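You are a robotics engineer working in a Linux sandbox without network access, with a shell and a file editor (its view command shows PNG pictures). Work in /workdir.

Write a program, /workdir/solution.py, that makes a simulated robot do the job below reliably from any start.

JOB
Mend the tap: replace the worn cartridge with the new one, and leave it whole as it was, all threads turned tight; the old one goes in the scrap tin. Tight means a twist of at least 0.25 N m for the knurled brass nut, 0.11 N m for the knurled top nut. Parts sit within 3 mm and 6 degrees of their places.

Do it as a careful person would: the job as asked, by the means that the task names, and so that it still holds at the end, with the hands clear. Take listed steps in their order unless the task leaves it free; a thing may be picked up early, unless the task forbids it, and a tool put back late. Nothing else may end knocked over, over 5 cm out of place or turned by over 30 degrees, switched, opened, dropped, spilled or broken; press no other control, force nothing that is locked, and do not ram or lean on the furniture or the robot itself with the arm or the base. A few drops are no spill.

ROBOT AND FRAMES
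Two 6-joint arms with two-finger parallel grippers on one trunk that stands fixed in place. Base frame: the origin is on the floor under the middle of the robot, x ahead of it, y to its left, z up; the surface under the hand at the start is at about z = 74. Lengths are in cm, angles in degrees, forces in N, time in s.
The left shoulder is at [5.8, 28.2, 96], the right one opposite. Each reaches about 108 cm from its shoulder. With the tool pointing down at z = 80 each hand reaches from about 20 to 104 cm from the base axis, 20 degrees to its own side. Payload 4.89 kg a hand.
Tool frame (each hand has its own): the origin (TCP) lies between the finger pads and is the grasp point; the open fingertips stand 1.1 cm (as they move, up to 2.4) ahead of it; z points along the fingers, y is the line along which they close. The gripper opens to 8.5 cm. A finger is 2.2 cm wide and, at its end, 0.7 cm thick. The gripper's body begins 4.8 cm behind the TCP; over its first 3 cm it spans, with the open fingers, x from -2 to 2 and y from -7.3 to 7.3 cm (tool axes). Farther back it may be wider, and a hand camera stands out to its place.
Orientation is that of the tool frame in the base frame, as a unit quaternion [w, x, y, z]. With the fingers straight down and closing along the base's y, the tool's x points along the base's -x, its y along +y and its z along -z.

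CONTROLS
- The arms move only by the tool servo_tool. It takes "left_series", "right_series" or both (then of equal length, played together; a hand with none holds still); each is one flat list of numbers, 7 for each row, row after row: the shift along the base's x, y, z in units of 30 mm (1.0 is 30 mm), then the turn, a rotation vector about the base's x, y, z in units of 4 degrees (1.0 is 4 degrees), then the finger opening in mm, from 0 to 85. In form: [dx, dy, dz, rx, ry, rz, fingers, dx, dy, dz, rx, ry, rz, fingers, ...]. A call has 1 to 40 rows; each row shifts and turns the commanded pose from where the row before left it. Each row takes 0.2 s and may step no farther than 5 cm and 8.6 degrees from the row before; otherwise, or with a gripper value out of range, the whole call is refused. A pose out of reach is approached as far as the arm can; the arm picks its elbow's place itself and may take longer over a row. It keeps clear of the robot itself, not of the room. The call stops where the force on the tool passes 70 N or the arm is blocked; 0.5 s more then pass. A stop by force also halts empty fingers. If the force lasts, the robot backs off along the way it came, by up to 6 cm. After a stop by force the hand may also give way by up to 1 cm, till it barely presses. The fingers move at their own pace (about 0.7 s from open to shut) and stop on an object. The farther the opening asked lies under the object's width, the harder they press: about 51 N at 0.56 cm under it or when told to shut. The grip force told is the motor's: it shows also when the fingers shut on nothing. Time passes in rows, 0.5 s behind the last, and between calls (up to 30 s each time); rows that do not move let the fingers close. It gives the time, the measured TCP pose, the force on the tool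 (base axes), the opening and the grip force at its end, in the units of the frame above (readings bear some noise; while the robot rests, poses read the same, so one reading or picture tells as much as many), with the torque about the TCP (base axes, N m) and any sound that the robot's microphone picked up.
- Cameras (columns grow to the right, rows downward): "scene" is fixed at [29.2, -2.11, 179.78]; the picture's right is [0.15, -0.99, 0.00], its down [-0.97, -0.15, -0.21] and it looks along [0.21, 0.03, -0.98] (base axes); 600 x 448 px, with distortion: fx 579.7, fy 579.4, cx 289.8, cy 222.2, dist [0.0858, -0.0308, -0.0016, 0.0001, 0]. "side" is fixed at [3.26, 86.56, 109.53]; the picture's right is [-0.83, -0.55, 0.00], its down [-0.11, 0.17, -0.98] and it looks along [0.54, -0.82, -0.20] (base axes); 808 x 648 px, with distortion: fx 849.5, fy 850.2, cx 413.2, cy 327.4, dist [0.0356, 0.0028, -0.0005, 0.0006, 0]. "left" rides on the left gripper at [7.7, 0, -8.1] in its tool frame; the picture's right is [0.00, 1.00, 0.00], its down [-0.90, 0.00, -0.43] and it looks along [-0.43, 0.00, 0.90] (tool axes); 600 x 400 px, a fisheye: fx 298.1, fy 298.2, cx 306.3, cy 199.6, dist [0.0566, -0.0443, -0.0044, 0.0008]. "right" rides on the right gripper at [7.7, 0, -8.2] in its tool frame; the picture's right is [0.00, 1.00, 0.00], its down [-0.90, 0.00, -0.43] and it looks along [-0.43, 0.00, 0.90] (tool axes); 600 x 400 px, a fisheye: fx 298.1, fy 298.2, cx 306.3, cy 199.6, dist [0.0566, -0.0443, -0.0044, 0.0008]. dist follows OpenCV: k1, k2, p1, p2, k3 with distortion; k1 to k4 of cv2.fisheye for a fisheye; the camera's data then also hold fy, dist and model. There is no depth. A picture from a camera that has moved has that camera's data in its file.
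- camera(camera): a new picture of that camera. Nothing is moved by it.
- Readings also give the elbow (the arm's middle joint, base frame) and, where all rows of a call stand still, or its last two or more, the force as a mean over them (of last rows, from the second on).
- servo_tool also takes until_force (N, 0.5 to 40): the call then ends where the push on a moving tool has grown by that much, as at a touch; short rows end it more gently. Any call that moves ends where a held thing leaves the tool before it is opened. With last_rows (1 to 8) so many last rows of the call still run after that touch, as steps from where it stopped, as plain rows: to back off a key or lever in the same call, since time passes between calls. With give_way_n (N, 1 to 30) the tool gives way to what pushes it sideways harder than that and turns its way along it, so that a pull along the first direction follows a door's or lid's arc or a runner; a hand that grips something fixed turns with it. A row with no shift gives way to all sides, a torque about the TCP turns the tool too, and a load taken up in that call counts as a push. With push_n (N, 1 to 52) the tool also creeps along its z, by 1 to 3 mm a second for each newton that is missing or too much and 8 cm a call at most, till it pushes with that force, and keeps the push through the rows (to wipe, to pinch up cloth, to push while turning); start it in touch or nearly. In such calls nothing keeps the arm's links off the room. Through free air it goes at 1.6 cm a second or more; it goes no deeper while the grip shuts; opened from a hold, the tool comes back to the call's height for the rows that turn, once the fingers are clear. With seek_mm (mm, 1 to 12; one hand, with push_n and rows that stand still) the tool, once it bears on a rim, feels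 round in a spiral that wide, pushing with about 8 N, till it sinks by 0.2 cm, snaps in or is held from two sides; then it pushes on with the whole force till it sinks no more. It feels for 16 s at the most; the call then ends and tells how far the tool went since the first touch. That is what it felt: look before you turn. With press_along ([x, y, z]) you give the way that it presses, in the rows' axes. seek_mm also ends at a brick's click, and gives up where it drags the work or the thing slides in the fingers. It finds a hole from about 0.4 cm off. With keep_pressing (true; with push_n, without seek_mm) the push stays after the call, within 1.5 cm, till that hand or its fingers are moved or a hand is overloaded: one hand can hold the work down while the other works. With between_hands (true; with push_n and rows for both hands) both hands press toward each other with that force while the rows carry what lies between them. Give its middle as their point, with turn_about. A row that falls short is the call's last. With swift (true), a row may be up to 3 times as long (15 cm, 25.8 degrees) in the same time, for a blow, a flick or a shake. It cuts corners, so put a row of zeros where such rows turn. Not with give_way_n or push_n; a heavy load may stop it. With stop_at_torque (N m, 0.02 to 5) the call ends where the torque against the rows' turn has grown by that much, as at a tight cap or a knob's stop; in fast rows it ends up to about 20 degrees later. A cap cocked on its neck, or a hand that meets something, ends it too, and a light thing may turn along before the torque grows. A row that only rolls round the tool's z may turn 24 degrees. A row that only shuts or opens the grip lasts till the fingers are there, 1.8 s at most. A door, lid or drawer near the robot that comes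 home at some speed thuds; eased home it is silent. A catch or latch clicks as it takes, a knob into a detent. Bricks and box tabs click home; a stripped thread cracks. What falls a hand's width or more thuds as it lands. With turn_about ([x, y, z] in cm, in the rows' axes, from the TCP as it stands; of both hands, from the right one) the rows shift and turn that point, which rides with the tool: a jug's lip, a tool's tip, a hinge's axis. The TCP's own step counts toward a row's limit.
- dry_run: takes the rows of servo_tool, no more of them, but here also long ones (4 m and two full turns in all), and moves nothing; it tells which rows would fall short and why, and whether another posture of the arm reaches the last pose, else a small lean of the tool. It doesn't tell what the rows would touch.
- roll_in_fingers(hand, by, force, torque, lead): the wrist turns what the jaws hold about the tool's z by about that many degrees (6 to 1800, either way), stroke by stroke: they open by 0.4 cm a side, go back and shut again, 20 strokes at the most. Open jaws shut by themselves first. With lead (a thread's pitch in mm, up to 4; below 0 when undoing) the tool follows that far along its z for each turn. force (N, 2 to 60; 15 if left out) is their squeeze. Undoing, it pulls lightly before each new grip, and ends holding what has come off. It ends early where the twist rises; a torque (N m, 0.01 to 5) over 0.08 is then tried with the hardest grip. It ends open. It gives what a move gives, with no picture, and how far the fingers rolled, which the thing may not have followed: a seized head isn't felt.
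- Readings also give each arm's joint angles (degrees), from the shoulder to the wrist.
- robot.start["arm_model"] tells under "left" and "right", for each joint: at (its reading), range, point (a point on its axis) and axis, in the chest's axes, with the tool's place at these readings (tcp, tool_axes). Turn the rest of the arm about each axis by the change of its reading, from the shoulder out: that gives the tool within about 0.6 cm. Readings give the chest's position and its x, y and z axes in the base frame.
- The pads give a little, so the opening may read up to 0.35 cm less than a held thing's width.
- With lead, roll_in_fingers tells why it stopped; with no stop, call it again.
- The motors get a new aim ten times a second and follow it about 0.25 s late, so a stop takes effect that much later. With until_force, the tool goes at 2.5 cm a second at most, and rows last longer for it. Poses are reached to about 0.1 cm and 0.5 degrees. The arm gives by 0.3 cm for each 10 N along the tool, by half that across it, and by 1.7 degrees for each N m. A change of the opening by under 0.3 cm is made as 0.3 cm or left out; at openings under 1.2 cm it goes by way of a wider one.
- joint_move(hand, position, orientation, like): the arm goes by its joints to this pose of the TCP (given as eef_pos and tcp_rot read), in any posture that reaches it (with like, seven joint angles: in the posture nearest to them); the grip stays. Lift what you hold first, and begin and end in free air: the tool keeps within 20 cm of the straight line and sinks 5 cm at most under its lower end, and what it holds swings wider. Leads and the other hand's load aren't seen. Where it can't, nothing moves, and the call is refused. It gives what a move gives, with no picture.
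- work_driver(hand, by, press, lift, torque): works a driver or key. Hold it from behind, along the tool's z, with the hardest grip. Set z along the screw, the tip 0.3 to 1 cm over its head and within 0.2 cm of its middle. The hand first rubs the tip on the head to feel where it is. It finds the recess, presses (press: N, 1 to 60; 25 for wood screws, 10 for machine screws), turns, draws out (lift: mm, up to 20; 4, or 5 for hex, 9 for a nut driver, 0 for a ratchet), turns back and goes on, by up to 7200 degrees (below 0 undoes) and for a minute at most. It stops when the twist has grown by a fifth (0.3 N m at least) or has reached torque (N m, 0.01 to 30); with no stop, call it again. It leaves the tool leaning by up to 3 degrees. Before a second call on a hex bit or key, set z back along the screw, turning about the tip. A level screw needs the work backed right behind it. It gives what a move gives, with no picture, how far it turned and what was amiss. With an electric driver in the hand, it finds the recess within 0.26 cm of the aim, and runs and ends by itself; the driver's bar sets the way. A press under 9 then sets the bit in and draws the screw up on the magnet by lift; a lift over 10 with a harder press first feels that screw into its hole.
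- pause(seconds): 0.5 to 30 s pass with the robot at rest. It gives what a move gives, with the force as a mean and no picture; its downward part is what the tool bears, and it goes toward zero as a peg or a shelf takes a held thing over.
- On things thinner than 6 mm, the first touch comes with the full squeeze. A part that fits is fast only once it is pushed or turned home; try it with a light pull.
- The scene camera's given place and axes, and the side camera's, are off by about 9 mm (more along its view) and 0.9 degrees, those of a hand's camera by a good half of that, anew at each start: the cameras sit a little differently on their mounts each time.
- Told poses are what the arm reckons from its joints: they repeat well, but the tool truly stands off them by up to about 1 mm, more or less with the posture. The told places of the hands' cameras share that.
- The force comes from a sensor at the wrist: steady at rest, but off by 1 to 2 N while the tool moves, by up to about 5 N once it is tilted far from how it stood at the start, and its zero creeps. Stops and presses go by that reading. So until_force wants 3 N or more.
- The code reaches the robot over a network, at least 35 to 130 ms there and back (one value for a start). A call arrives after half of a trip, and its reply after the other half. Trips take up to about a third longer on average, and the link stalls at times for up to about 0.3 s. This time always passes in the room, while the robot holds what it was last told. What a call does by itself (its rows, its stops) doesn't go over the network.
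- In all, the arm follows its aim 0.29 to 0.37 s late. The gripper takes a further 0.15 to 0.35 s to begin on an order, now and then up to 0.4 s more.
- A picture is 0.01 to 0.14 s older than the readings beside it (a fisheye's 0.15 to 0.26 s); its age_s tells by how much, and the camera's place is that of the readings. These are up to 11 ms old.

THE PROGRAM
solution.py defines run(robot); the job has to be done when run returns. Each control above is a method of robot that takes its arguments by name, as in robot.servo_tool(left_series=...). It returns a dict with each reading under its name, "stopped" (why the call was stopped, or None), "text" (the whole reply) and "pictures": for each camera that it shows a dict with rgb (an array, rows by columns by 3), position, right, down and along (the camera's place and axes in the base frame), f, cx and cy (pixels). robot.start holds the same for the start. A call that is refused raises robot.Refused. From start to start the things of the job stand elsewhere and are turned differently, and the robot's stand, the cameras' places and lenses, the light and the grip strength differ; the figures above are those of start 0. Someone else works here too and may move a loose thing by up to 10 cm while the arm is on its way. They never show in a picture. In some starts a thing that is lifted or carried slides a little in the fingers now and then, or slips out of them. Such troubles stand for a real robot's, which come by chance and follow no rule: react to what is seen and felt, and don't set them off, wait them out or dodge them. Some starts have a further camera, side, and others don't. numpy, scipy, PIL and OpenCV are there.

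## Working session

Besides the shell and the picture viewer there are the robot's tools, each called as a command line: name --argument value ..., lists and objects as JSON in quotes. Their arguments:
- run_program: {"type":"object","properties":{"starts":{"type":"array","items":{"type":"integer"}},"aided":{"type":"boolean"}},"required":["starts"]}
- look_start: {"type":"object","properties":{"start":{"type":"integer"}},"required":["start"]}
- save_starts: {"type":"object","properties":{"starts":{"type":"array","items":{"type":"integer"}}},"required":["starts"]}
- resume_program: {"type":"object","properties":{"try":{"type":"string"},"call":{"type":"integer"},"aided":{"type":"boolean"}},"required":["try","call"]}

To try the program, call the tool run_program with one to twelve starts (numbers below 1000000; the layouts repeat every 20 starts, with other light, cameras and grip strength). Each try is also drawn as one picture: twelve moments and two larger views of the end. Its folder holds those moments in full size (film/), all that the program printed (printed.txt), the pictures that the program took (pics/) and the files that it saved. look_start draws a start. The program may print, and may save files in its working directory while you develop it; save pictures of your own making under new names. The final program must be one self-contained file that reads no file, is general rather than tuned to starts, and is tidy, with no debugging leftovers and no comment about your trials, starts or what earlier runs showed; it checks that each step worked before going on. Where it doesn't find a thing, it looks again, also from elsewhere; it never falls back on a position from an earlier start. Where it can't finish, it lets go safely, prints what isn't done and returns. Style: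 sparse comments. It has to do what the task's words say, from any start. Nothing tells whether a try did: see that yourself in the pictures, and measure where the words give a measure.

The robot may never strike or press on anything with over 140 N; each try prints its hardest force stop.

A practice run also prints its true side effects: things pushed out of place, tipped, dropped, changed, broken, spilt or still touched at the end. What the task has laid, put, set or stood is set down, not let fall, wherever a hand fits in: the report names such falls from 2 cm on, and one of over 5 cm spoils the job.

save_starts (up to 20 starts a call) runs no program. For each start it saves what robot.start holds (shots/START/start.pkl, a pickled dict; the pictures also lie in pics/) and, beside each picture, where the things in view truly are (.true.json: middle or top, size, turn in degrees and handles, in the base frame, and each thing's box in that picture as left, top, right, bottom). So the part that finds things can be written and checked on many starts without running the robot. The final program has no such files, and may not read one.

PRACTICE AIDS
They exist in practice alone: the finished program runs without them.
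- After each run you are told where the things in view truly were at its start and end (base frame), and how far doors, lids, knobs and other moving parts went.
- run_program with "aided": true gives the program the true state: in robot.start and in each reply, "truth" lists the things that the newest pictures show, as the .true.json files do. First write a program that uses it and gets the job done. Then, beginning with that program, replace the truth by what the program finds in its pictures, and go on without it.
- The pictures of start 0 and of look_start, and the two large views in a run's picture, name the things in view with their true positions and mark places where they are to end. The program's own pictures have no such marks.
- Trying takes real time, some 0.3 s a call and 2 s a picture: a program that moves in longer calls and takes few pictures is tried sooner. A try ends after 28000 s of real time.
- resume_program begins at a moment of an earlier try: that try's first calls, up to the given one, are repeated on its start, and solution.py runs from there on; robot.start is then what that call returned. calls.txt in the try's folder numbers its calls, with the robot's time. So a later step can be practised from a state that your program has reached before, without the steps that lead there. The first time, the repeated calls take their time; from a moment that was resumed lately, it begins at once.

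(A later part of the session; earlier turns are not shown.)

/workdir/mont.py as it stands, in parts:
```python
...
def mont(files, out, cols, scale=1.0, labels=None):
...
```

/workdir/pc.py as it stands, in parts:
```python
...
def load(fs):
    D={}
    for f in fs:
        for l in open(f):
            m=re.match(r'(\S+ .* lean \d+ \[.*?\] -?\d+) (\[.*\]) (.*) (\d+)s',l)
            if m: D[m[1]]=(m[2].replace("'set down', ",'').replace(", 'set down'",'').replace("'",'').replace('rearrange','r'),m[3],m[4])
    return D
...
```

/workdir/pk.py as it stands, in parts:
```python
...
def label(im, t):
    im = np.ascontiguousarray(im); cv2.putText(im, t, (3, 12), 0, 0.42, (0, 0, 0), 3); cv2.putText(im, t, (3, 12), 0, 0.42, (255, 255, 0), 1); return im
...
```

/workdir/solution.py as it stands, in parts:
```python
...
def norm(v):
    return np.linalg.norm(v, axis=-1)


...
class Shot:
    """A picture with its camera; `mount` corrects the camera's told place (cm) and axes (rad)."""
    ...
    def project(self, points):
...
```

run_program --starts '[430,431,432,433,434,435,437,439,441,447,456,458]'

```text
start 430: the program ran to its end; ended at 1086 s after 606 calls; force stops 0; side effects: none; picture: runs/038_start430/film.png
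truly, at the start (base frame, cm): new cartridge middle [61.7, 23.2, 78.6], turned 131.0 degrees; chrome handle middle [69.8, 13.0, 86.0], turned -90.0 degrees; chrome dome middle [73.0, 13.0, 83.3], turned -90.0 degrees; knurled top nut middle [73.0, 13.0, 87.7], turned -90.0 degrees; scrap tin top [67.0, -4.5, 74.4], turned -90.0 degrees; wall lamp plug middle [89.8, 46.2, 112.2], turned -90.0 degrees; leaflet middle [77.8, 44.1, 88.3], turned -96.0 degrees; teal mailer left front ear middle [62.1, -25.5, 74.1], turned to -0.0 degrees (shut 90.0, open 0.0); scrap tin middle [67.0, -4.5, 75.4], turned -90.0 degrees; teal mailer left inner wall middle [70.6, -18.2, 74.1], turned to 0.0 degrees (shut 90.0, open 0.0); teal mailer left wall top middle [70.6, -21.4, 74.1], turned to 0.0 degrees (shut 90.0, open 0.0); teal mailer left outer wall middle [70.6, -24.7, 74.1], turned to -0.0 degrees (shut 90.0, open 0.0); teal mailer front wall middle [62.0, -37.0, 74.1], turned to 0.0 degrees (shut 90.0, open 0.0); wall lamp cord middle [89.5, 39.5, 134.3]; teal mailer left back ear middle [79.1, -25.5, 74.1], turned to 0.0 degrees (shut 90.0, open 0.0); teal mailer middle [70.6, -37.0, 74.1], turned -90.0 degrees
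truly, at the end (base frame, cm): new cartridge middle [72.9, 13.0, 83.1], turned -91.0 degrees; chrome handle middle [69.8, 13.1, 86.0], turned -91.0 degrees; chrome dome middle [73.0, 13.0, 83.3], turned -93.0 degrees; knurled top nut middle [73.0, 13.0, 87.7], turned 7.0 degrees; worn cartridge middle [66.9, -4.6, 79.0], turned -73.0 degrees; scrap tin top [67.0, -4.5, 74.4], turned -90.0 degrees; scrap tin middle [67.0, -4.5, 75.4], turned -90.0 degrees; teal mailer left inner wall middle [70.6, -18.2, 74.1], turned to 0.0 degrees (shut 90.0, open 0.0); teal mailer left wall top middle [70.6, -21.4, 74.1], turned to 0.0 degrees (shut 90.0, open 0.0); teal mailer left outer wall middle [70.6, -24.7, 74.1], turned to -0.0 degrees (shut 90.0, open 0.0); teal mailer left front ear middle [62.1, -25.5, 74.1], turned to -0.0 degrees (shut 90.0, open 0.0); teal mailer left back ear middle [79.1, -25.5, 74.1], turned to 0.0 degrees (shut 90.0, open 0.0)
truly, parts that move: teal mailer left front ear turns from 90 (shut) to 0 (open) degrees: -0 at the start, -0 to -0 on the way, -0 at the end; teal mailer left inner wall turns from 90 (shut) to 0 (open) degrees: 0 at the start, 0 to 0 on the way, 0 at the end; teal mailer left wall top turns from 90 (shut) to 0 (open) degrees: 0 at the start, 0 to 0 on the way, 0 at the end; teal mailer left outer wall turns from 90 (shut) to 0 (open) degrees: -0 at the start, -0 to -0 on the way, -0 at the end; teal mailer front wall turns from 90 (shut) to 0 (open) degrees: 0 at the start, 0 to 0 on the way, 0 at the end; teal mailer left back ear turns from 90 (shut) to 0 (open) degrees: 0 at the start, 0 to 0 on the way, 0 at the end; teal mailer left lid wing turns from 90 (shut) to 0 (open) degrees: 0 at the start, 0 to 0 on the way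, 0 at the end; teal mailer back wall turns from 90 (shut) to 0 (open) degrees: -0 at the start, -0 to -0 on the way, -0 at the end
trying again: it slipped out of the fingers
The tap is mended.

start 431: the program ran to its end; ended at 917 s after 512 calls; force stops 0; side effects: none; picture: runs/038_start431/film.png
truly, at the start (base frame, cm): new cartridge middle [74.5, 7.3, 78.6], turned 160.0 degrees; chrome handle middle [79.8, 3.0, 86.0], turned -90.0 degrees; chrome dome middle [83.0, 3.0, 83.3], turned -90.0 degrees; knurled top nut middle [83.0, 3.0, 87.7], turned -90.0 degrees; scrap tin top [77.0, -14.5, 74.4], turned -90.0 degrees; leaflet middle [87.3, 33.8, 88.3], turned -101.0 degrees; wall lamp plug middle [99.8, 36.2, 112.2], turned -90.0 degrees; wall lamp cord middle [99.5, 29.5, 134.3]; teal mailer left front ear middle [72.1, -35.5, 74.1], turned to -0.0 degrees (shut 90.0, open 0.0)
truly, at the end (base frame, cm): new cartridge middle [82.9, 2.9, 83.1], turned -90.0 degrees; chrome handle middle [79.8, 2.9, 86.0], turned -90.0 degrees; chrome dome middle [83.0, 3.0, 83.3], turned -90.0 degrees; knurled top nut middle [83.0, 3.0, 87.7], turned 52.0 degrees; worn cartridge middle [75.9, -13.6, 79.0], turned -75.0 degrees; scrap tin top [77.0, -14.5, 74.4], turned -90.0 degrees; scrap tin middle [77.0, -14.5, 75.4], turned -90.0 degrees; teal mailer left inner wall middle [80.6, -28.2, 74.1], turned to 0.0 degrees (shut 90.0, open 0.0); teal mailer left wall top middle [80.6, -31.4, 74.1], turned to 0.0 degrees (shut 90.0, open 0.0); teal mailer left front ear middle [72.1, -35.5, 74.1], turned to -0.0 degrees (shut 90.0, open 0.0); teal mailer left outer wall middle [80.6, -34.7, 74.1], turned to -0.0 degrees (shut 90.0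, open 0.0)
truly, parts that move: teal mailer left front ear turns from 90 (shut) to 0 (open) degrees: -0 at the start, -0 to -0 on the way, -0 at the end; teal mailer left inner wall turns from 90 (shut) to 0 (open) degrees: 0 at the start, 0 to 0 on the way, 0 at the end; teal mailer left wall top turns from 90 (shut) to 0 (open) degrees: 0 at the start, 0 to 0 on the way, 0 at the end; teal mailer left outer wall turns from 90 (shut) to 0 (open) degrees: -0 at the start, -0 to -0 on the way, -0 at the end; teal mailer left back ear turns from 90 (shut) to 0 (open) degrees: 0 at the start, 0 to 0 on the way, 0 at the end; teal mailer left lid wing turns from 90 (shut) to 0 (open) degrees: 0 at the start, 0 to 0 on the way, 0 at the end; teal mailer front wall turns from 90 (shut) to 0 (open) degrees: 0 at the start, 0 to 0 on the way, 0 at the end; teal mailer back wall turns from 90 (shut) to 0 (open) degrees: -0 at the start, -0 to -0 on the way, -0 at the end
The tap is mended.

start 432: the program ran to its end; ended at 934 s after 539 calls; force stops 0; side effects: none; picture: runs/038_start432/film.png
truly, at the start (base frame, cm): new cartridge middle [78.7, 29.1, 78.6], turned -145.0 degrees; chrome handle middle [79.8, 3.0, 86.0], turned -90.0 degrees; chrome dome middle [83.0, 3.0, 83.3], turned -90.0 degrees; knurled top nut middle [83.0, 3.0, 87.7], turned -90.0 degrees; scrap tin top [71.5, 5.0, 74.4], turned 90.0 degrees; scrap tin middle [71.5, 5.0, 75.4], turned 90.0 degrees; teal mailer left front ear middle [72.1, -35.5, 74.1], turned to -0.0 degrees (shut 90.0, open 0.0); teal mailer left inner wall middle [80.6, -28.2, 74.1], turned to 0.0 degrees (shut 90.0, open 0.0); teal mailer left wall top middle [80.6, -31.4, 74.1], turned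 to 0.0 degrees (shut 90.0, open 0.0)
truly, at the end (base frame, cm): new cartridge middle [82.9, 3.0, 83.1], turned -90.0 degrees; chrome handle middle [79.8, 2.9, 86.0], turned -90.0 degrees; chrome dome middle [83.0, 3.0, 83.3], turned -90.0 degrees; knurled top nut middle [83.0, 3.0, 87.7], turned -1.0 degrees; worn cartridge middle [69.6, 6.9, 79.0], turned -135.0 degrees; scrap tin top [71.5, 5.0, 74.4], turned 90.0 degrees; scrap tin middle [71.5, 5.0, 75.4], turned 90.0 degrees; teal mailer left inner wall middle [80.6, -28.2, 74.1], turned to 0.0 degrees (shut 90.0, open 0.0); teal mailer left wall top middle [80.6, -31.4, 74.1], turned to 0.0 degrees (shut 90.0, open 0.0); teal mailer left front ear middle [72.1, -35.5, 74.1], turned to -0.0 degrees (shut 90.0, open 0.0); teal mailer left outer wall middle [80.6, -34.7, 74.1], turned to -0.0 degrees (shut 90.0, open 0.0)
truly, parts that move: teal mailer left front ear turns from 90 (shut) to 0 (open) degrees: -0 at the start, -0 to -0 on the way, -0 at the end; teal mailer left inner wall turns from 90 (shut) to 0 (open) degrees: 0 at the start, 0 to 0 on the way, 0 at the end; teal mailer left wall top turns from 90 (shut) to 0 (open) degrees: 0 at the start, 0 to 0 on the way, 0 at the end; teal mailer left outer wall turns from 90 (shut) to 0 (open) degrees: -0 at the start, -0 to -0 on the way, -0 at the end; teal mailer left back ear turns from 90 (shut) to 0 (open) degrees: 0 at the start, 0 to 0 on the way, 0 at the end; teal mailer left lid wing turns from 90 (shut) to 0 (open) degrees: 0 at the start, 0 to 0 on the way, 0 at the end; teal mailer front wall turns from 90 (shut) to 0 (open) degrees: 0 at the start, 0 to 0 on the way, 0 at the end; teal mailer back wall turns from 90 (shut) to 0 (open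) degrees: -0 at the start, -0 to -0 on the way, -0 at the end
trying again: it slipped out of the fingers
The tap is mended.

start 433: the program ran to its end; ended at 896 s after 514 calls; force stops 0; side effects: none; picture: runs/038_start433/film.png
truly, at the start (base frame, cm): new cartridge middle [87.7, 15.3, 78.6], turned -57.0 degrees; chrome handle middle [74.8, 13.0, 86.0], turned -90.0 degrees; chrome dome middle [78.0, 13.0, 83.3], turned -90.0 degrees; knurled top nut middle [78.0, 13.0, 87.7], turned -90.0 degrees; scrap tin top [72.0, -4.5, 74.4], turned -90.0 degrees; wall lamp plug middle [94.8, 46.2, 112.2], turned -90.0 degrees; leaflet middle [82.6, 43.6, 88.3], turned -83.0 degrees; wall lamp cord middle [94.5, 39.5, 134.3]; teal mailer left front ear middle [67.1, -25.5, 74.1], turned to -0.0 degrees (shut 90.0, open 0.0); scrap tin middle [72.0, -4.5, 75.4], turned -90.0 degrees; teal mailer left inner wall middle [75.6, -18.2, 74.1], turned to 0.0 degrees (shut 90.0, open 0.0); teal mailer left wall top middle [75.6, -21.4, 74.1], turned to 0.0 degrees (shut 90.0, open 0.0); teal mailer left outer wall middle [75.6, -24.7, 74.1], turned to -0.0 degrees (shut 90.0, open 0.0); teal mailer front wall middle [67.0, -37.0, 74.1], turned to 0.0 degrees (shut 90.0, open 0.0)
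truly, at the end (base frame, cm): new cartridge middle [77.8, 13.0, 83.1], turned -91.0 degrees; chrome handle middle [74.8, 13.0, 86.0], turned -91.0 degrees; chrome dome middle [78.0, 13.0, 83.3], turned -90.0 degrees; knurled top nut middle [78.0, 13.0, 87.7], turned -67.0 degrees; worn cartridge middle [71.9, -4.6, 79.0], turned -74.0 degrees; scrap tin top [72.0, -4.5, 74.4], turned -90.0 degrees; scrap tin middle [72.0, -4.5, 75.4], turned -90.0 degrees; teal mailer left inner wall middle [75.6, -18.2, 74.1], turned to 0.0 degrees (shut 90.0, open 0.0); teal mailer left wall top middle [75.6, -21.4, 74.1], turned to 0.0 degrees (shut 90.0, open 0.0); teal mailer left outer wall middle [75.6, -24.7, 74.1], turned to -0.0 degrees (shut 90.0, open 0.0); teal mailer left front ear middle [67.1, -25.5, 74.1], turned to -0.0 degrees (shut 90.0, open 0.0); teal mailer left back ear middle [84.1, -25.5, 74.1], turned to 0.0 degrees (shut 90.0, open 0.0)
truly, parts that move: teal mailer left front ear turns from 90 (shut) to 0 (open) degrees: -0 at the start, -0 to -0 on the way, -0 at the end; teal mailer left inner wall turns from 90 (shut) to 0 (open) degrees: 0 at the start, 0 to 0 on the way, 0 at the end; teal mailer left wall top turns from 90 (shut) to 0 (open) degrees: 0 at the start, 0 to 0 on the way, 0 at the end; teal mailer left outer wall turns from 90 (shut) to 0 (open) degrees: -0 at the start, -0 to -0 on the way, -0 at the end; teal mailer front wall turns from 90 (shut) to 0 (open) degrees: 0 at the start, 0 to 0 on the way, 0 at the end; teal mailer left back ear turns from 90 (shut) to 0 (open) degrees: 0 at the start, 0 to 0 on the way, 0 at the end; teal mailer left lid wing turns from 90 (shut) to 0 (open) degrees: 0 at the start, 0 to 0 on the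 way, 0 at the end; teal mailer back wall turns from 90 (shut) to 0 (open) degrees: -0 at the start, -0 to -0 on the way, -0 at the end
The tap is mended.

start 434: the program ran to its end; ended at 910 s after 503 calls; force stops 0; side effects: none; picture: runs/038_start434/film.png
truly, at the start (base frame, cm): new cartridge middle [62.9, 13.6, 78.6], turned -162.0 degrees; chrome handle middle [69.7, -2.0, 86.0], turned -90.0 degrees; chrome dome middle [73.0, -2.0, 83.3], turned -90.0 degrees; knurled top nut middle [73.0, -2.0, 87.7], turned -90.0 degrees; scrap tin top [67.0, -19.5, 74.4], turned -90.0 degrees; wall lamp plug middle [89.8, 31.2, 112.2], turned -90.0 degrees; scrap tin middle [67.0, -19.5, 75.4], turned -90.0 degrees; leaflet middle [81.6, 29.5, 88.3], turned -93.0 degrees; teal mailer left inner wall middle [70.6, -33.2, 74.1], turned to 0.0 degrees (shut 90.0, open 0.0); teal mailer left front ear middle [62.1, -40.5, 74.1], turned to -0.0 degrees (shut 90.0, open 0.0); teal mailer left wall top middle [70.6, -36.4, 74.1], turned to 0.0 degrees (shut 90.0, open 0.0); teal mailer left outer wall middle [70.6, -39.7, 74.1], turned to -0.0 degrees (shut 90.0, open 0.0); wall lamp cord middle [89.5, 24.5, 134.3]; teal mailer front wall middle [62.0, -52.0, 74.1], turned to 0.0 degrees (shut 90.0, open 0.0); teal mailer left back ear middle [79.1, -40.5, 74.1], turned to 0.0 degrees (shut 90.0, open 0.0)
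truly, at the end (base frame, cm): new cartridge middle [72.9, -2.0, 83.1], turned -90.0 degrees; chrome handle middle [69.8, -2.0, 86.0], turned -90.0 degrees; chrome dome middle [73.0, -2.0, 83.3], turned -90.0 degrees; knurled top nut middle [73.0, -2.0, 87.7], turned 7.0 degrees; worn cartridge middle [66.8, -19.5, 79.0], turned -75.0 degrees; scrap tin top [67.0, -19.5, 74.4], turned -90.0 degrees; scrap tin middle [67.0, -19.5, 75.4], turned -90.0 degrees; teal mailer left inner wall middle [70.6, -33.2, 74.1], turned to 0.0 degrees (shut 90.0, open 0.0); teal mailer left wall top middle [70.6, -36.4, 74.1], turned to 0.0 degrees (shut 90.0, open 0.0); teal mailer left outer wall middle [70.6, -39.7, 74.1], turned to -0.0 degrees (shut 90.0, open 0.0); teal mailer left front ear middle [62.1, -40.5, 74.1], turned to -0.0 degrees (shut 90.0, open 0.0); teal mailer left back ear middle [79.1, -40.5, 74.1], turned to 0.0 degrees (shut 90.0, open 0.0)
truly, parts that move: teal mailer left inner wall turns from 90 (shut) to 0 (open) degrees: 0 at the start, 0 to 0 on the way, 0 at the end; teal mailer left front ear turns from 90 (shut) to 0 (open) degrees: -0 at the start, -0 to -0 on the way, -0 at the end; teal mailer left wall top turns from 90 (shut) to 0 (open) degrees: 0 at the start, 0 to 0 on the way, 0 at the end; teal mailer left outer wall turns from 90 (shut) to 0 (open) degrees: -0 at the start, -0 to -0 on the way, -0 at the end; teal mailer front wall turns from 90 (shut) to 0 (open) degrees: 0 at the start, 0 to 0 on the way, 0 at the end; teal mailer left back ear turns from 90 (shut) to 0 (open) degrees: 0 at the start, 0 to 0 on the way, 0 at the end; teal mailer left lid wing turns from 90 (shut) to 0 (open) degrees: 0 at the start, 0 to 0 on the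 way, 0 at the end; teal mailer lid turns from 90 (shut) to 0 (open) degrees: -0 at the start, -0 to -0 on the way, -0 at the end
The tap is mended.

start 435: the program ran to its end; ended at 921 s after 536 calls; force stops 0; side effects: none; picture: runs/038_start435/film.png
truly, at the start (base frame, cm): new cartridge middle [91.5, -4.3, 78.6], turned -104.0 degrees; chrome handle middle [74.8, 8.0, 86.0], turned -90.0 degrees; chrome dome middle [78.0, 8.0, 83.3], turned -90.0 degrees; knurled top nut middle [78.0, 8.0, 87.7], turned -90.0 degrees; scrap tin top [72.0, -9.5, 74.4], turned -90.0 degrees; teal mailer left front ear middle [67.1, -30.5, 74.1], turned to -0.0 degrees (shut 90.0, open 0.0); teal mailer left outer wall middle [75.6, -29.7, 74.1], turned to -0.0 degrees (shut 90.0, open 0.0); teal mailer front wall middle [67.0, -42.0, 74.1], turned to 0.0 degrees (shut 90.0, open 0.0); teal mailer left wall top middle [75.6, -26.4, 74.1], turned to 0.0 degrees (shut 90.0, open 0.0); teal mailer middle [75.6, -42.0, 74.1], turned -90.0 degrees; teal mailer left inner wall middle [75.6, -23.2, 74.1], turned to 0.0 degrees (shut 90.0, open 0.0); teal mailer left back ear middle [84.1, -30.5, 74.1], turned to 0.0 degrees (shut 90.0, open 0.0); teal mailer back wall middle [84.2, -42.0, 74.1], turned to -0.0 degrees (shut 90.0, open 0.0); wall lamp plug middle [94.8, 41.2, 112.2], turned -90.0 degrees; leaflet middle [86.1, 38.4, 88.3], turned -91.0 degrees; teal mailer right front ear middle [67.1, -53.5, 74.1], turned to -0.0 degrees (shut 90.0, open 0.0)
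truly, at the end (base frame, cm): new cartridge middle [77.8, 8.0, 83.1], turned -91.0 degrees; chrome handle middle [74.8, 8.0, 86.0], turned -91.0 degrees; chrome dome middle [78.0, 8.0, 83.3], turned -91.0 degrees; knurled top nut middle [78.0, 8.0, 87.7], turned 52.0 degrees; worn cartridge middle [71.9, -9.6, 79.0], turned -74.0 degrees; scrap tin top [72.0, -9.5, 74.4], turned -90.0 degrees; scrap tin middle [72.0, -9.5, 75.4], turned -90.0 degrees; teal mailer left inner wall middle [75.6, -23.2, 74.1], turned to 0.0 degrees (shut 90.0, open 0.0); teal mailer left wall top middle [75.6, -26.4, 74.1], turned to 0.0 degrees (shut 90.0, open 0.0); teal mailer left outer wall middle [75.6, -29.7, 74.1], turned to -0.0 degrees (shut 90.0, open 0.0); teal mailer left front ear middle [67.1, -30.5, 74.1], turned to -0.0 degrees (shut 90.0, open 0.0); teal mailer left back ear middle [84.1, -30.5, 74.1], turned to 0.0 degrees (shut 90.0, open 0.0)
truly, parts that move: teal mailer left front ear turns from 90 (shut) to 0 (open) degrees: -0 at the start, -0 to -0 on the way, -0 at the end; teal mailer left outer wall turns from 90 (shut) to 0 (open) degrees: -0 at the start, -0 to -0 on the way, -0 at the end; teal mailer front wall turns from 90 (shut) to 0 (open) degrees: 0 at the start, 0 to 0 on the way, 0 at the end; teal mailer left wall top turns from 90 (shut) to 0 (open) degrees: 0 at the start, 0 to 0 on the way, 0 at the end; teal mailer left inner wall turns from 90 (shut) to 0 (open) degrees: 0 at the start, 0 to 0 on the way, 0 at the end; teal mailer left back ear turns from 90 (shut) to 0 (open) degrees: 0 at the start, 0 to 0 on the way, 0 at the end; teal mailer back wall turns from 90 (shut) to 0 (open) degrees: -0 at the start, -0 to -0 on the way,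 -0 at the end; teal mailer right front ear turns from 90 (shut) to 0 (open) degrees: -0 at the start, -0 to -0 on the way, -0 at the end
The tap is mended.

start 437: the program ran to its end; ended at 972 s after 532 calls; force stops 0; side effects: none; picture: runs/038_start437/film.png
truly, at the start (base frame, cm): new cartridge middle [60.6, -3.7, 78.6], turned -132.0 degrees; chrome handle middle [69.8, 3.0, 86.0], turned -90.0 degrees; chrome dome middle [73.0, 3.0, 83.3], turned -90.0 degrees; knurled top nut middle [73.0, 3.0, 87.7], turned -90.0 degrees; scrap tin top [67.0, -14.5, 74.4], turned -90.0 degrees; teal mailer left outer wall middle [70.6, -34.7, 74.1], turned to -0.0 degrees (shut 90.0, open 0.0); teal mailer middle [70.6, -47.0, 74.1], turned -90.0 degrees; teal mailer left wall top middle [70.6, -31.4, 74.1], turned to 0.0 degrees (shut 90.0, open 0.0); teal mailer left front ear middle [62.1, -35.5, 74.1], turned to -0.0 degrees (shut 90.0, open 0.0); teal mailer left back ear middle [79.1, -35.5, 74.1], turned to 0.0 degrees (shut 90.0, open 0.0); teal mailer front wall middle [62.0, -47.0, 74.1], turned to 0.0 degrees (shut 90.0, open 0.0); teal mailer left inner wall middle [70.6, -28.2, 74.1], turned to 0.0 degrees (shut 90.0, open 0.0); teal mailer back wall middle [79.2, -47.0, 74.1], turned to -0.0 degrees (shut 90.0, open 0.0); teal mailer left lid wing middle [87.7, -36.7, 74.1], turned to 0.0 degrees (shut 90.0, open 0.0); leaflet middle [74.4, 31.5, 88.3], turned -98.0 degrees; teal mailer lid middle [87.6, -47.0, 74.1], turned to -0.0 degrees (shut 90.0, open 0.0)
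truly, at the end (base frame, cm): new cartridge middle [72.9, 3.0, 83.1], turned -90.0 degrees; chrome handle middle [69.8, 3.0, 86.0], turned -90.0 degrees; chrome dome middle [73.0, 3.0, 83.3], turned -90.0 degrees; knurled top nut middle [73.0, 3.0, 87.7], turned 124.0 degrees; worn cartridge middle [66.8, -14.5, 79.0], turned -75.0 degrees; scrap tin top [67.0, -14.5, 74.4], turned -90.0 degrees; scrap tin middle [67.0, -14.5, 75.4], turned -90.0 degrees; teal mailer left inner wall middle [70.6, -28.2, 74.1], turned to 0.0 degrees (shut 90.0, open 0.0); teal mailer left wall top middle [70.6, -31.4, 74.1], turned to 0.0 degrees (shut 90.0, open 0.0); teal mailer left outer wall middle [70.6, -34.7, 74.1], turned to -0.0 degrees (shut 90.0, open 0.0); teal mailer left front ear middle [62.1, -35.5, 74.1], turned to -0.0 degrees (shut 90.0, open 0.0); teal mailer left back ear middle [79.1, -35.5, 74.1], turned to 0.0 degrees (shut 90.0, open 0.0)
truly, parts that move: teal mailer left outer wall turns from 90 (shut) to 0 (open) degrees: -0 at the start, -0 to -0 on the way, -0 at the end; teal mailer left wall top turns from 90 (shut) to 0 (open) degrees: 0 at the start, 0 to 0 on the way, 0 at the end; teal mailer left front ear turns from 90 (shut) to 0 (open) degrees: -0 at the start, -0 to -0 on the way, -0 at the end; teal mailer left back ear turns from 90 (shut) to 0 (open) degrees: 0 at the start, 0 to 0 on the way, 0 at the end; teal mailer front wall turns from 90 (shut) to 0 (open) degrees: 0 at the start, 0 to 0 on the way, 0 at the end; teal mailer left inner wall turns from 90 (shut) to 0 (open) degrees: 0 at the start, 0 to 0 on the way, 0 at the end; teal mailer back wall turns from 90 (shut) to 0 (open) degrees: -0 at the start, -0 to -0 on the way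, -0 at the end; teal mailer left lid wing turns from 90 (shut) to 0 (open) degrees: 0 at the start, 0 to 0 on the way, 0 at the end
The tap is mended.

start 439: the program ran to its end; ended at 908 s after 500 calls; force stops 0; side effects: none; picture: runs/038_start439/film.png
truly, at the start (base frame, cm): new cartridge middle [60.5, 9.9, 78.6], turned -91.0 degrees; chrome handle middle [69.8, 13.0, 86.0], turned -90.0 degrees; chrome dome middle [73.0, 13.0, 83.3], turned -90.0 degrees; knurled top nut middle [73.0, 13.0, 87.7], turned -90.0 degrees; scrap tin top [67.0, -4.5, 74.4], turned -90.0 degrees; wall lamp plug middle [89.8, 46.2, 112.2], turned -90.0 degrees; leaflet middle [78.4, 44.3, 88.3], turned -82.0 degrees; wall lamp cord middle [89.5, 39.5, 134.3]; scrap tin middle [67.0, -4.5, 75.4], turned -90.0 degrees; teal mailer left front ear middle [62.1, -25.5, 74.1], turned to -0.0 degrees (shut 90.0, open 0.0); teal mailer left inner wall middle [70.6, -18.2, 74.1], turned to 0.0 degrees (shut 90.0, open 0.0); teal mailer left wall top middle [70.6, -21.4, 74.1], turned to 0.0 degrees (shut 90.0, open 0.0); teal mailer left outer wall middle [70.6, -24.7, 74.1], turned to -0.0 degrees (shut 90.0, open 0.0); teal mailer front wall middle [62.0, -37.0, 74.1], turned to 0.0 degrees (shut 90.0, open 0.0); teal mailer left back ear middle [79.1, -25.5, 74.1], turned to 0.0 degrees (shut 90.0, open 0.0)
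truly, at the end (base frame, cm): new cartridge middle [72.8, 13.0, 83.1], turned -91.0 degrees; chrome handle middle [69.8, 13.0, 86.0], turned -91.0 degrees; chrome dome middle [73.0, 13.0, 83.3], turned -90.0 degrees; knurled top nut middle [73.0, 13.0, 87.7], turned -67.0 degrees; worn cartridge middle [66.8, -4.6, 79.0], turned -75.0 degrees; scrap tin top [67.0, -4.5, 74.4], turned -90.0 degrees; scrap tin middle [67.0, -4.5, 75.4], turned -90.0 degrees; teal mailer left inner wall middle [70.6, -18.2, 74.1], turned to 0.0 degrees (shut 90.0, open 0.0); teal mailer left wall top middle [70.6, -21.4, 74.1], turned to 0.0 degrees (shut 90.0, open 0.0); teal mailer left outer wall middle [70.6, -24.7, 74.1], turned to -0.0 degrees (shut 90.0, open 0.0); teal mailer left front ear middle [62.1, -25.5, 74.1], turned to -0.0 degrees (shut 90.0, open 0.0); teal mailer left back ear middle [79.1, -25.5, 74.1], turned to 0.0 degrees (shut 90.0, open 0.0)
truly, parts that move: teal mailer left front ear turns from 90 (shut) to 0 (open) degrees: -0 at the start, -0 to -0 on the way, -0 at the end; teal mailer left inner wall turns from 90 (shut) to 0 (open) degrees: 0 at the start, 0 to 0 on the way, 0 at the end; teal mailer left wall top turns from 90 (shut) to 0 (open) degrees: 0 at the start, 0 to 0 on the way, 0 at the end; teal mailer left outer wall turns from 90 (shut) to 0 (open) degrees: -0 at the start, -0 to -0 on the way, -0 at the end; teal mailer front wall turns from 90 (shut) to 0 (open) degrees: 0 at the start, 0 to 0 on the way, 0 at the end; teal mailer left back ear turns from 90 (shut) to 0 (open) degrees: 0 at the start, 0 to 0 on the way, 0 at the end; teal mailer left lid wing turns from 90 (shut) to 0 (open) degrees: 0 at the start, 0 to 0 on the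 way, 0 at the end; teal mailer back wall turns from 90 (shut) to 0 (open) degrees: -0 at the start, -0 to -0 on the way, -0 at the end
The tap is mended.

start 441: the program ran to its end; ended at 953 s after 532 calls; force stops 0; side effects: none; picture: runs/038_start441/film.png
truly, at the start (base frame, cm): new cartridge middle [93.8, -7.2, 78.6], turned 68.0 degrees; chrome handle middle [79.7, -7.0, 86.0], turned -90.0 degrees; chrome dome middle [83.0, -7.0, 83.3], turned -90.0 degrees; knurled top nut middle [83.0, -7.0, 87.7], turned -90.0 degrees; scrap tin top [77.0, -24.5, 74.4], turned -90.0 degrees; wall lamp plug middle [99.8, 26.2, 112.2], turned -90.0 degrees; leaflet middle [88.9, 22.7, 88.3], turned -94.0 degrees; teal mailer left front ear middle [72.1, -45.5, 74.1], turned to -0.0 degrees (shut 90.0, open 0.0); scrap tin middle [77.0, -24.5, 75.4], turned -90.0 degrees; teal mailer left inner wall middle [80.6, -38.2, 74.1], turned to 0.0 degrees (shut 90.0, open 0.0)
truly, at the end (base frame, cm): new cartridge middle [82.8, -7.0, 83.1], turned -91.0 degrees; chrome handle middle [79.8, -7.0, 86.0], turned -91.0 degrees; chrome dome middle [83.0, -7.0, 83.3], turned -91.0 degrees; knurled top nut middle [83.0, -7.0, 87.7], turned -5.0 degrees; worn cartridge middle [76.8, -24.6, 79.0], turned -74.0 degrees; scrap tin top [77.0, -24.5, 74.4], turned -90.0 degrees; scrap tin middle [77.0, -24.5, 75.4], turned -90.0 degrees; teal mailer left inner wall middle [80.6, -38.2, 74.1], turned to 0.0 degrees (shut 90.0, open 0.0); teal mailer left wall top middle [80.6, -41.4, 74.1], turned to 0.0 degrees (shut 90.0, open 0.0); teal mailer left outer wall middle [80.6, -44.7, 74.1], turned to -0.0 degrees (shut 90.0, open 0.0); teal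 mailer left front ear middle [72.1, -45.5, 74.1], turned to -0.0 degrees (shut 90.0, open 0.0); teal mailer left back ear middle [89.1, -45.5, 74.1], turned to 0.0 degrees (shut 90.0, open 0.0)
truly, parts that move: teal mailer left front ear turns from 90 (shut) to 0 (open) degrees: -0 at the start, -0 to -0 on the way, -0 at the end; teal mailer left inner wall turns from 90 (shut) to 0 (open) degrees: 0 at the start, 0 to 0 on the way, 0 at the end; teal mailer left wall top turns from 90 (shut) to 0 (open) degrees: 0 at the start, 0 to 0 on the way, 0 at the end; teal mailer left outer wall turns from 90 (shut) to 0 (open) degrees: -0 at the start, -0 to -0 on the way, -0 at the end; teal mailer left back ear turns from 90 (shut) to 0 (open) degrees: 0 at the start, 0 to 0 on the way, 0 at the end; teal mailer left lid wing turns from 90 (shut) to 0 (open) degrees: 0 at the start, 0 to 0 on the way, 0 at the end; teal mailer back wall turns from 90 (shut) to 0 (open) degrees: -0 at the start, -0 to -0 on the way, -0 at the end; teal mailer lid turns from 90 (shut) to 0 (open) degrees: -0 at the start, -0 to -0 on the way, -0 at the end
The tap is mended.

start 447: the program ran to its end; ended at 919 s after 509 calls; force stops 0; side effects: none; picture: runs/038_start447/film.png
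truly, at the start (base frame, cm): new cartridge middle [72.0, 22.5, 78.6], turned -96.0 degrees; chrome handle middle [79.8, 8.0, 86.0], turned -90.0 degrees; chrome dome middle [83.0, 8.0, 83.3], turned -90.0 degrees; knurled top nut middle [83.0, 8.0, 87.7], turned -90.0 degrees; scrap tin top [77.0, -9.5, 74.4], turned -90.0 degrees; wall lamp plug middle [99.8, 41.2, 112.2], turned -90.0 degrees; leaflet middle [89.8, 39.8, 88.3], turned -92.0 degrees; teal mailer left front ear middle [72.1, -30.5, 74.1], turned to -0.0 degrees (shut 90.0, open 0.0); scrap tin middle [77.0, -9.5, 75.4], turned -90.0 degrees; teal mailer left inner wall middle [80.6, -23.2, 74.1], turned to 0.0 degrees (shut 90.0, open 0.0); teal mailer left wall top middle [80.6, -26.4, 74.1], turned to 0.0 degrees (shut 90.0, open 0.0); wall lamp cord middle [99.5, 34.5, 134.3]; teal mailer left outer wall middle [80.6, -29.7, 74.1], turned to -0.0 degrees (shut 90.0, open 0.0); teal mailer front wall middle [72.0, -42.0, 74.1], turned to 0.0 degrees (shut 90.0, open 0.0)
truly, at the end (base frame, cm): new cartridge middle [82.8, 7.9, 83.1], turned -90.0 degrees; chrome handle middle [79.8, 8.0, 86.0], turned -90.0 degrees; chrome dome middle [83.0, 8.0, 83.3], turned -90.0 degrees; knurled top nut middle [83.0, 8.0, 87.7], turned -155.0 degrees; worn cartridge middle [76.0, -9.5, 79.0], turned -75.0 degrees; scrap tin top [77.0, -9.5, 74.4], turned -90.0 degrees; scrap tin middle [77.0, -9.5, 75.4], turned -90.0 degrees; teal mailer left inner wall middle [80.6, -23.2, 74.1], turned to 0.0 degrees (shut 90.0, open 0.0); teal mailer left wall top middle [80.6, -26.4, 74.1], turned to 0.0 degrees (shut 90.0, open 0.0); teal mailer left front ear middle [72.1, -30.5, 74.1], turned to -0.0 degrees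 (shut 90.0, open 0.0); teal mailer left outer wall middle [80.6, -29.7, 74.1], turned to -0.0 degrees (shut 90.0, open 0.0)
truly, parts that move: teal mailer left front ear turns from 90 (shut) to 0 (open) degrees: -0 at the start, -0 to -0 on the way, -0 at the end; teal mailer left inner wall turns from 90 (shut) to 0 (open) degrees: 0 at the start, 0 to 0 on the way, 0 at the end; teal mailer left wall top turns from 90 (shut) to 0 (open) degrees: 0 at the start, 0 to 0 on the way, 0 at the end; teal mailer left outer wall turns from 90 (shut) to 0 (open) degrees: -0 at the start, -0 to -0 on the way, -0 at the end; teal mailer front wall turns from 90 (shut) to 0 (open) degrees: 0 at the start, 0 to 0 on the way, 0 at the end; teal mailer left back ear turns from 90 (shut) to 0 (open) degrees: 0 at the start, 0 to 0 on the way, 0 at the end; teal mailer left lid wing turns from 90 (shut) to 0 (open) degrees: 0 at the start, 0 to 0 on the way, 0 at the end
The tap is mended.

start 456: the program ran to its end; ended at 972 s after 534 calls; force stops 0; side effects: none; picture: runs/038_start456/film.png
truly, at the start (base frame, cm): new cartridge middle [69.8, 5.5, 78.6], turned 42.0 degrees; chrome handle middle [74.7, 3.0, 86.0], turned -90.0 degrees; chrome dome middle [78.0, 3.0, 83.3], turned -90.0 degrees; knurled top nut middle [78.0, 3.0, 87.7], turned -90.0 degrees; scrap tin top [72.0, -14.5, 74.4], turned -90.0 degrees; teal mailer left front ear middle [67.1, -35.5, 74.1], turned to -0.0 degrees (shut 90.0, open 0.0); teal mailer left outer wall middle [75.6, -34.7, 74.1], turned to -0.0 degrees (shut 90.0, open 0.0); teal mailer left wall top middle [75.6, -31.4, 74.1], turned to 0.0 degrees (shut 90.0, open 0.0); teal mailer left inner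 wall middle [75.6, -28.2, 74.1], turned to 0.0 degrees (shut 90.0, open 0.0); teal mailer front wall middle [67.0, -47.0, 74.1], turned to 0.0 degrees (shut 90.0, open 0.0); teal mailer middle [75.6, -47.0, 74.1], turned -90.0 degrees; teal mailer left back ear middle [84.1, -35.5, 74.1], turned to 0.0 degrees (shut 90.0, open 0.0); scrap tin middle [72.0, -14.5, 75.4], turned -90.0 degrees; teal mailer back wall middle [84.2, -47.0, 74.1], turned to -0.0 degrees (shut 90.0, open 0.0); leaflet middle [81.8, 33.4, 88.3], turned -104.0 degrees; teal mailer right front ear middle [67.1, -58.5, 74.1], turned to -0.0 degrees (shut 90.0, open 0.0)
truly, at the end (base frame, cm): new cartridge middle [77.9, 3.0, 83.1], turned -90.0 degrees; chrome handle middle [74.8, 3.0, 86.0], turned -90.0 degrees; chrome dome middle [78.0, 3.0, 83.3], turned -91.0 degrees; knurled top nut middle [78.0, 3.0, 87.7], turned 113.0 degrees; worn cartridge middle [71.9, -14.5, 79.0], turned -75.0 degrees; scrap tin top [72.0, -14.5, 74.4], turned -90.0 degrees; scrap tin middle [72.0, -14.5, 75.4], turned -90.0 degrees; teal mailer left inner wall middle [75.6, -28.2, 74.1], turned to 0.0 degrees (shut 90.0, open 0.0); teal mailer left wall top middle [75.6, -31.4, 74.1], turned to 0.0 degrees (shut 90.0, open 0.0); teal mailer left outer wall middle [75.6, -34.7, 74.1], turned to -0.0 degrees (shut 90.0, open 0.0); teal mailer left front ear middle [67.1, -35.5, 74.1], turned to -0.0 degrees (shut 90.0, open 0.0); teal mailer left back ear middle [84.1, -35.5, 74.1], turned to 0.0 degrees (shut 90.0, open 0.0)
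truly, parts that move: teal mailer left front ear turns from 90 (shut) to 0 (open) degrees: -0 at the start, -0 to -0 on the way, -0 at the end; teal mailer left outer wall turns from 90 (shut) to 0 (open) degrees: -0 at the start, -0 to -0 on the way, -0 at the end; teal mailer left wall top turns from 90 (shut) to 0 (open) degrees: 0 at the start, 0 to 0 on the way, 0 at the end; teal mailer left inner wall turns from 90 (shut) to 0 (open) degrees: 0 at the start, 0 to 0 on the way, 0 at the end; teal mailer front wall turns from 90 (shut) to 0 (open) degrees: 0 at the start, 0 to 0 on the way, 0 at the end; teal mailer left back ear turns from 90 (shut) to 0 (open) degrees: 0 at the start, 0 to 0 on the way, 0 at the end; teal mailer back wall turns from 90 (shut) to 0 (open) degrees: -0 at the start, -0 to -0 on the way, -0 at the end; teal mailer right front ear turns from 90 (shut) to 0 (open) degrees: -0 at the start, -0 to -0 on the way, -0 at the end
The tap is mended.

start 458: the program ran to its end; ended at 860 s after 504 calls; force stops 0; side effects: none; picture: runs/038_start458/film.png
truly, at the start (base frame, cm): new cartridge middle [75.0, -12.5, 78.6], turned -153.0 degrees; chrome handle middle [79.7, -7.0, 86.0], turned -90.0 degrees; chrome dome middle [83.0, -7.0, 83.3], turned -90.0 degrees; knurled top nut middle [83.0, -7.0, 87.7], turned -90.0 degrees; scrap tin top [77.0, -24.5, 74.4], turned -90.0 degrees; leaflet middle [93.1, 20.5, 88.3], turned -90.0 degrees; teal mailer left front ear middle [72.1, -45.5, 74.1], turned to -0.0 degrees (shut 90.0, open 0.0); wall lamp plug middle [99.8, 26.2, 112.2], turned -90.0 degrees; scrap tin middle [77.0, -24.5, 75.4], turned -90.0 degrees; teal mailer left inner wall middle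 [80.6, -38.2, 74.1], turned to 0.0 degrees (shut 90.0, open 0.0); teal mailer left wall top middle [80.6, -41.4, 74.1], turned to 0.0 degrees (shut 90.0, open 0.0); teal mailer left outer wall middle [80.6, -44.7, 74.1], turned to -0.0 degrees (shut 90.0, open 0.0); teal mailer front wall middle [72.0, -57.0, 74.1], turned to 0.0 degrees (shut 90.0, open 0.0)
truly, at the end (base frame, cm): new cartridge middle [82.9, -7.0, 83.1], turned -90.0 degrees; chrome handle middle [79.9, -7.0, 86.0], turned -90.0 degrees; chrome dome middle [83.0, -7.0, 83.3], turned -90.0 degrees; knurled top nut middle [83.0, -7.0, 87.7], turned -64.0 degrees; worn cartridge middle [76.9, -24.6, 79.0], turned -75.0 degrees; scrap tin top [77.0, -24.5, 74.4], turned -90.0 degrees; scrap tin middle [77.0, -24.5, 75.4], turned -90.0 degrees; teal mailer left inner wall middle [80.6, -38.2, 74.1], turned to 0.0 degrees (shut 90.0, open 0.0); teal mailer left wall top middle [80.6, -41.4, 74.1], turned to 0.0 degrees (shut 90.0, open 0.0); teal mailer left outer wall middle [80.6, -44.7, 74.1], turned to -0.0 degrees (shut 90.0, open 0.0); teal mailer left front ear middle [72.1, -45.5, 74.1], turned to -0.0 degrees (shut 90.0, open 0.0)
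truly, parts that move: teal mailer left front ear turns from 90 (shut) to 0 (open) degrees: -0 at the start, -0 to -0 on the way, -0 at the end; teal mailer left inner wall turns from 90 (shut) to 0 (open) degrees: 0 at the start, 0 to 0 on the way, 0 at the end; teal mailer left wall top turns from 90 (shut) to 0 (open) degrees: 0 at the start, 0 to 0 on the way, 0 at the end; teal mailer left outer wall turns from 90 (shut) to 0 (open) degrees: -0 at the start, -0 to -0 on the way, -0 at the end; teal mailer front wall turns from 90 (shut) to 0 (open) degrees: 0 at the start, 0 to 0 on the way, 0 at the end; teal mailer left back ear turns from 90 (shut) to 0 (open) degrees: 0 at the start, 0 to 0 on the way, 0 at the end; teal mailer left lid wing turns from 90 (shut) to 0 (open) degrees: 0 at the start, 0 to 0 on the way, 0 at the end; teal mailer back wall turns from 90 (shut) to 0 (open) degrees: -0 at the start, -0 to -0 on the way, -0 at the end
The tap is mended.
```

```bash
cd /workdir; cat > t_end.py <<'EOF'
from hn import *
import json
TAP={430:(73,13),431:(83,3),432:(83,3),433:(78,13),434:(73,-2),435:(78,8),437:(73,3),439:(73,13),441:(83,-7),447:(83,8),456:(78,3),458:(83,-7)}
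cols=[]
for n,xy in TAP.items():
    d=f'runs/038_start{n}'; F=[f for f in sorted(glob.glob(d+'/pics/*.png')) if '/000_' not in f]
    T=np.array([float(l.split()[1]) for l in open(d+'/calls.txt') if 'camera' in l]); J=[json.load(open(f[:-3]+'json')) for f in F]
    gaps=[i+1 for i in np.flatnonzero(np.diff(T)>75)]
    brass=gaps[-2]; p=np.array(J[4]['position'])
    before=[i for i in range(brass) if norm(np.array(J[i]['position'])-p)<0.8][-1]
    col=[]
    for i,name in ((before,'ring'),(brass+1,'nut'),(len(F)-2,'end')):
        s=Shot(dict(J[i],rgb=cv2.imread(F[i])[...,::-1].copy())); c=s.project([*xy,84.5]).astype(int)
        col.append(pk.label(cv2.resize(s.rgb[c[1]-30:c[1]+30,c[0]-30:c[0]+30],None,fx=3.6,fy=3.6,interpolation=cv2.INTER_CUBIC),f'{n} {name}'))
    cols+=col
pk.mont(cols,6)
EOF
python3 t_end.py; md5sum solution.py runs/038_start430/solution.py; grep -nE 'open\(|import os|pickle|truth|note\(|snap\(|DEV|TODO|start [0-9]' solution.py; grep -n 'print(' solution.py; grep -n '#' solution.py; python3 lint.py
```

```text
69c5148b2db7b012bcafedc53254d4c1  solution.py
69c5148b2db7b012bcafedc53254d4c1  runs/038_start430/solution.py
1854:                print(f"trying again: {setback}")
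1872:        print("The tap is mended.")
1874:        print(f"Stopped: {trouble}. Not done: {'; '.join(step[0] for step in steps)}.")
18:# seat: underside above the table when fitted; hold: grasp point above the underside;
19:# profile: (radius, height) round the section, with a corner at each hole or change of colour;
20:# twist: torque to tighten to (N m)
982:    # ---- getting about ----
1047:    # ---- looking ----
1231:    # ---- gripping ----
1274:    # ---- room at the tap ----
1299:    # ---- loose parts ----
1588:    # ---- threads ----
1651:    # ---- taking apart ----
1703:    # ---- putting together ----
1832:    # ---- the whole job ----
longest 127 []
```

View /workdir/v/m.png

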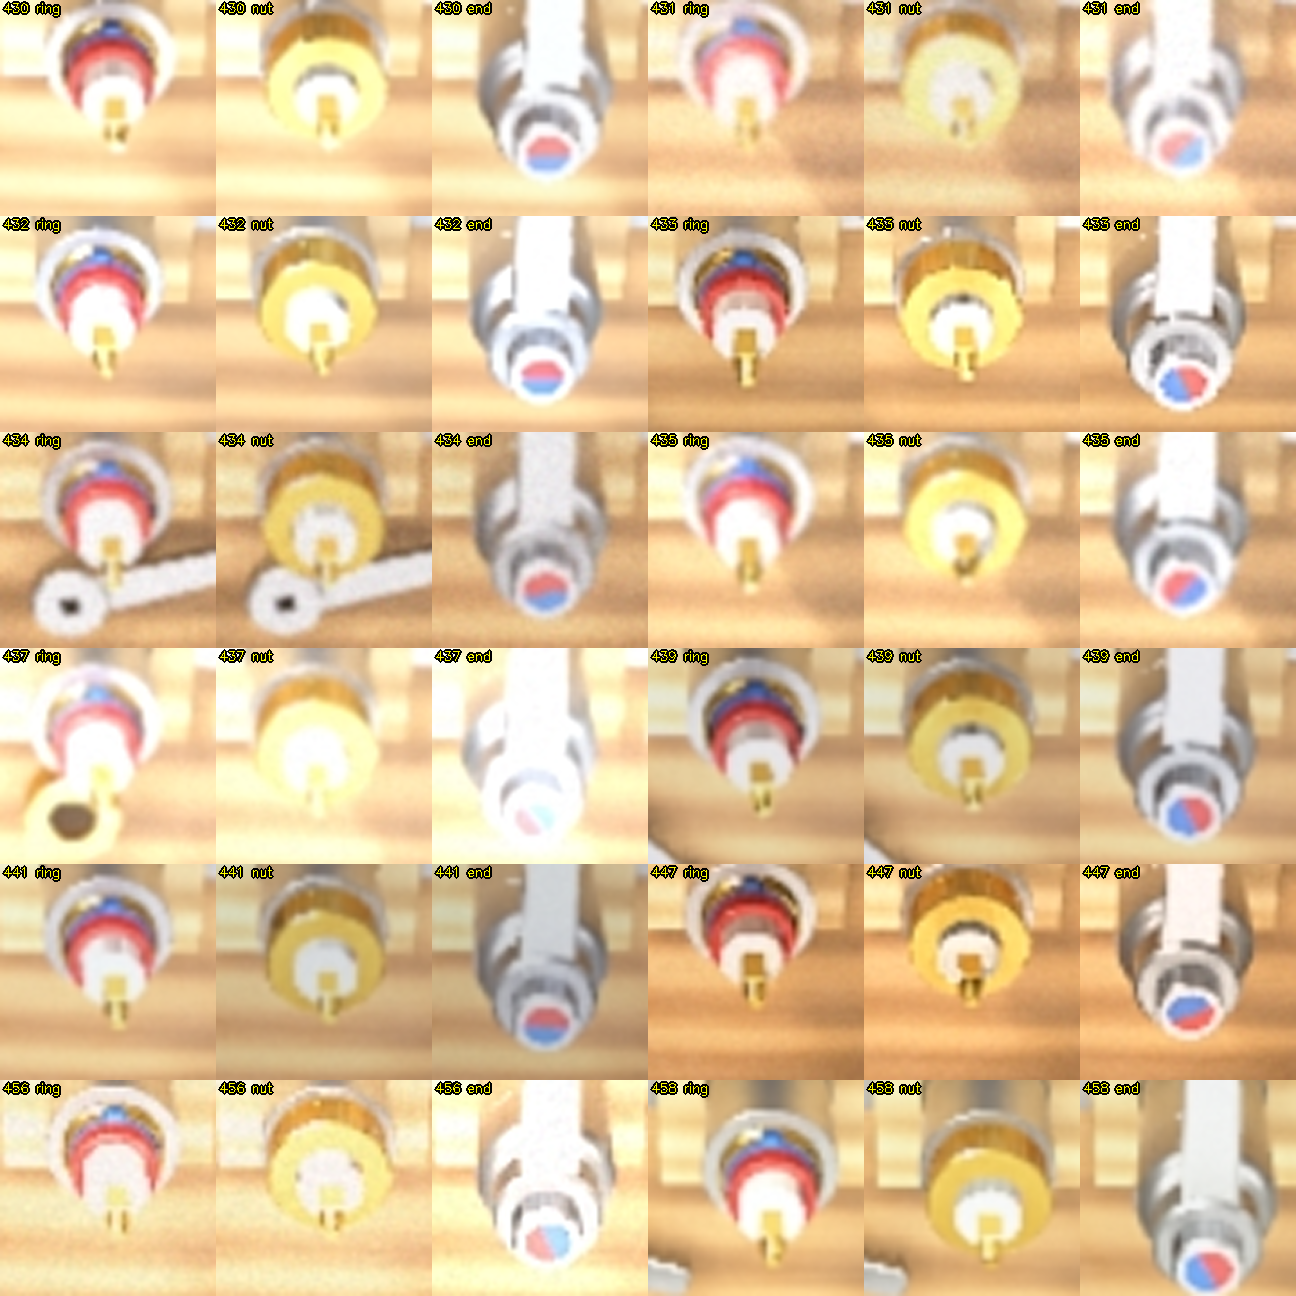

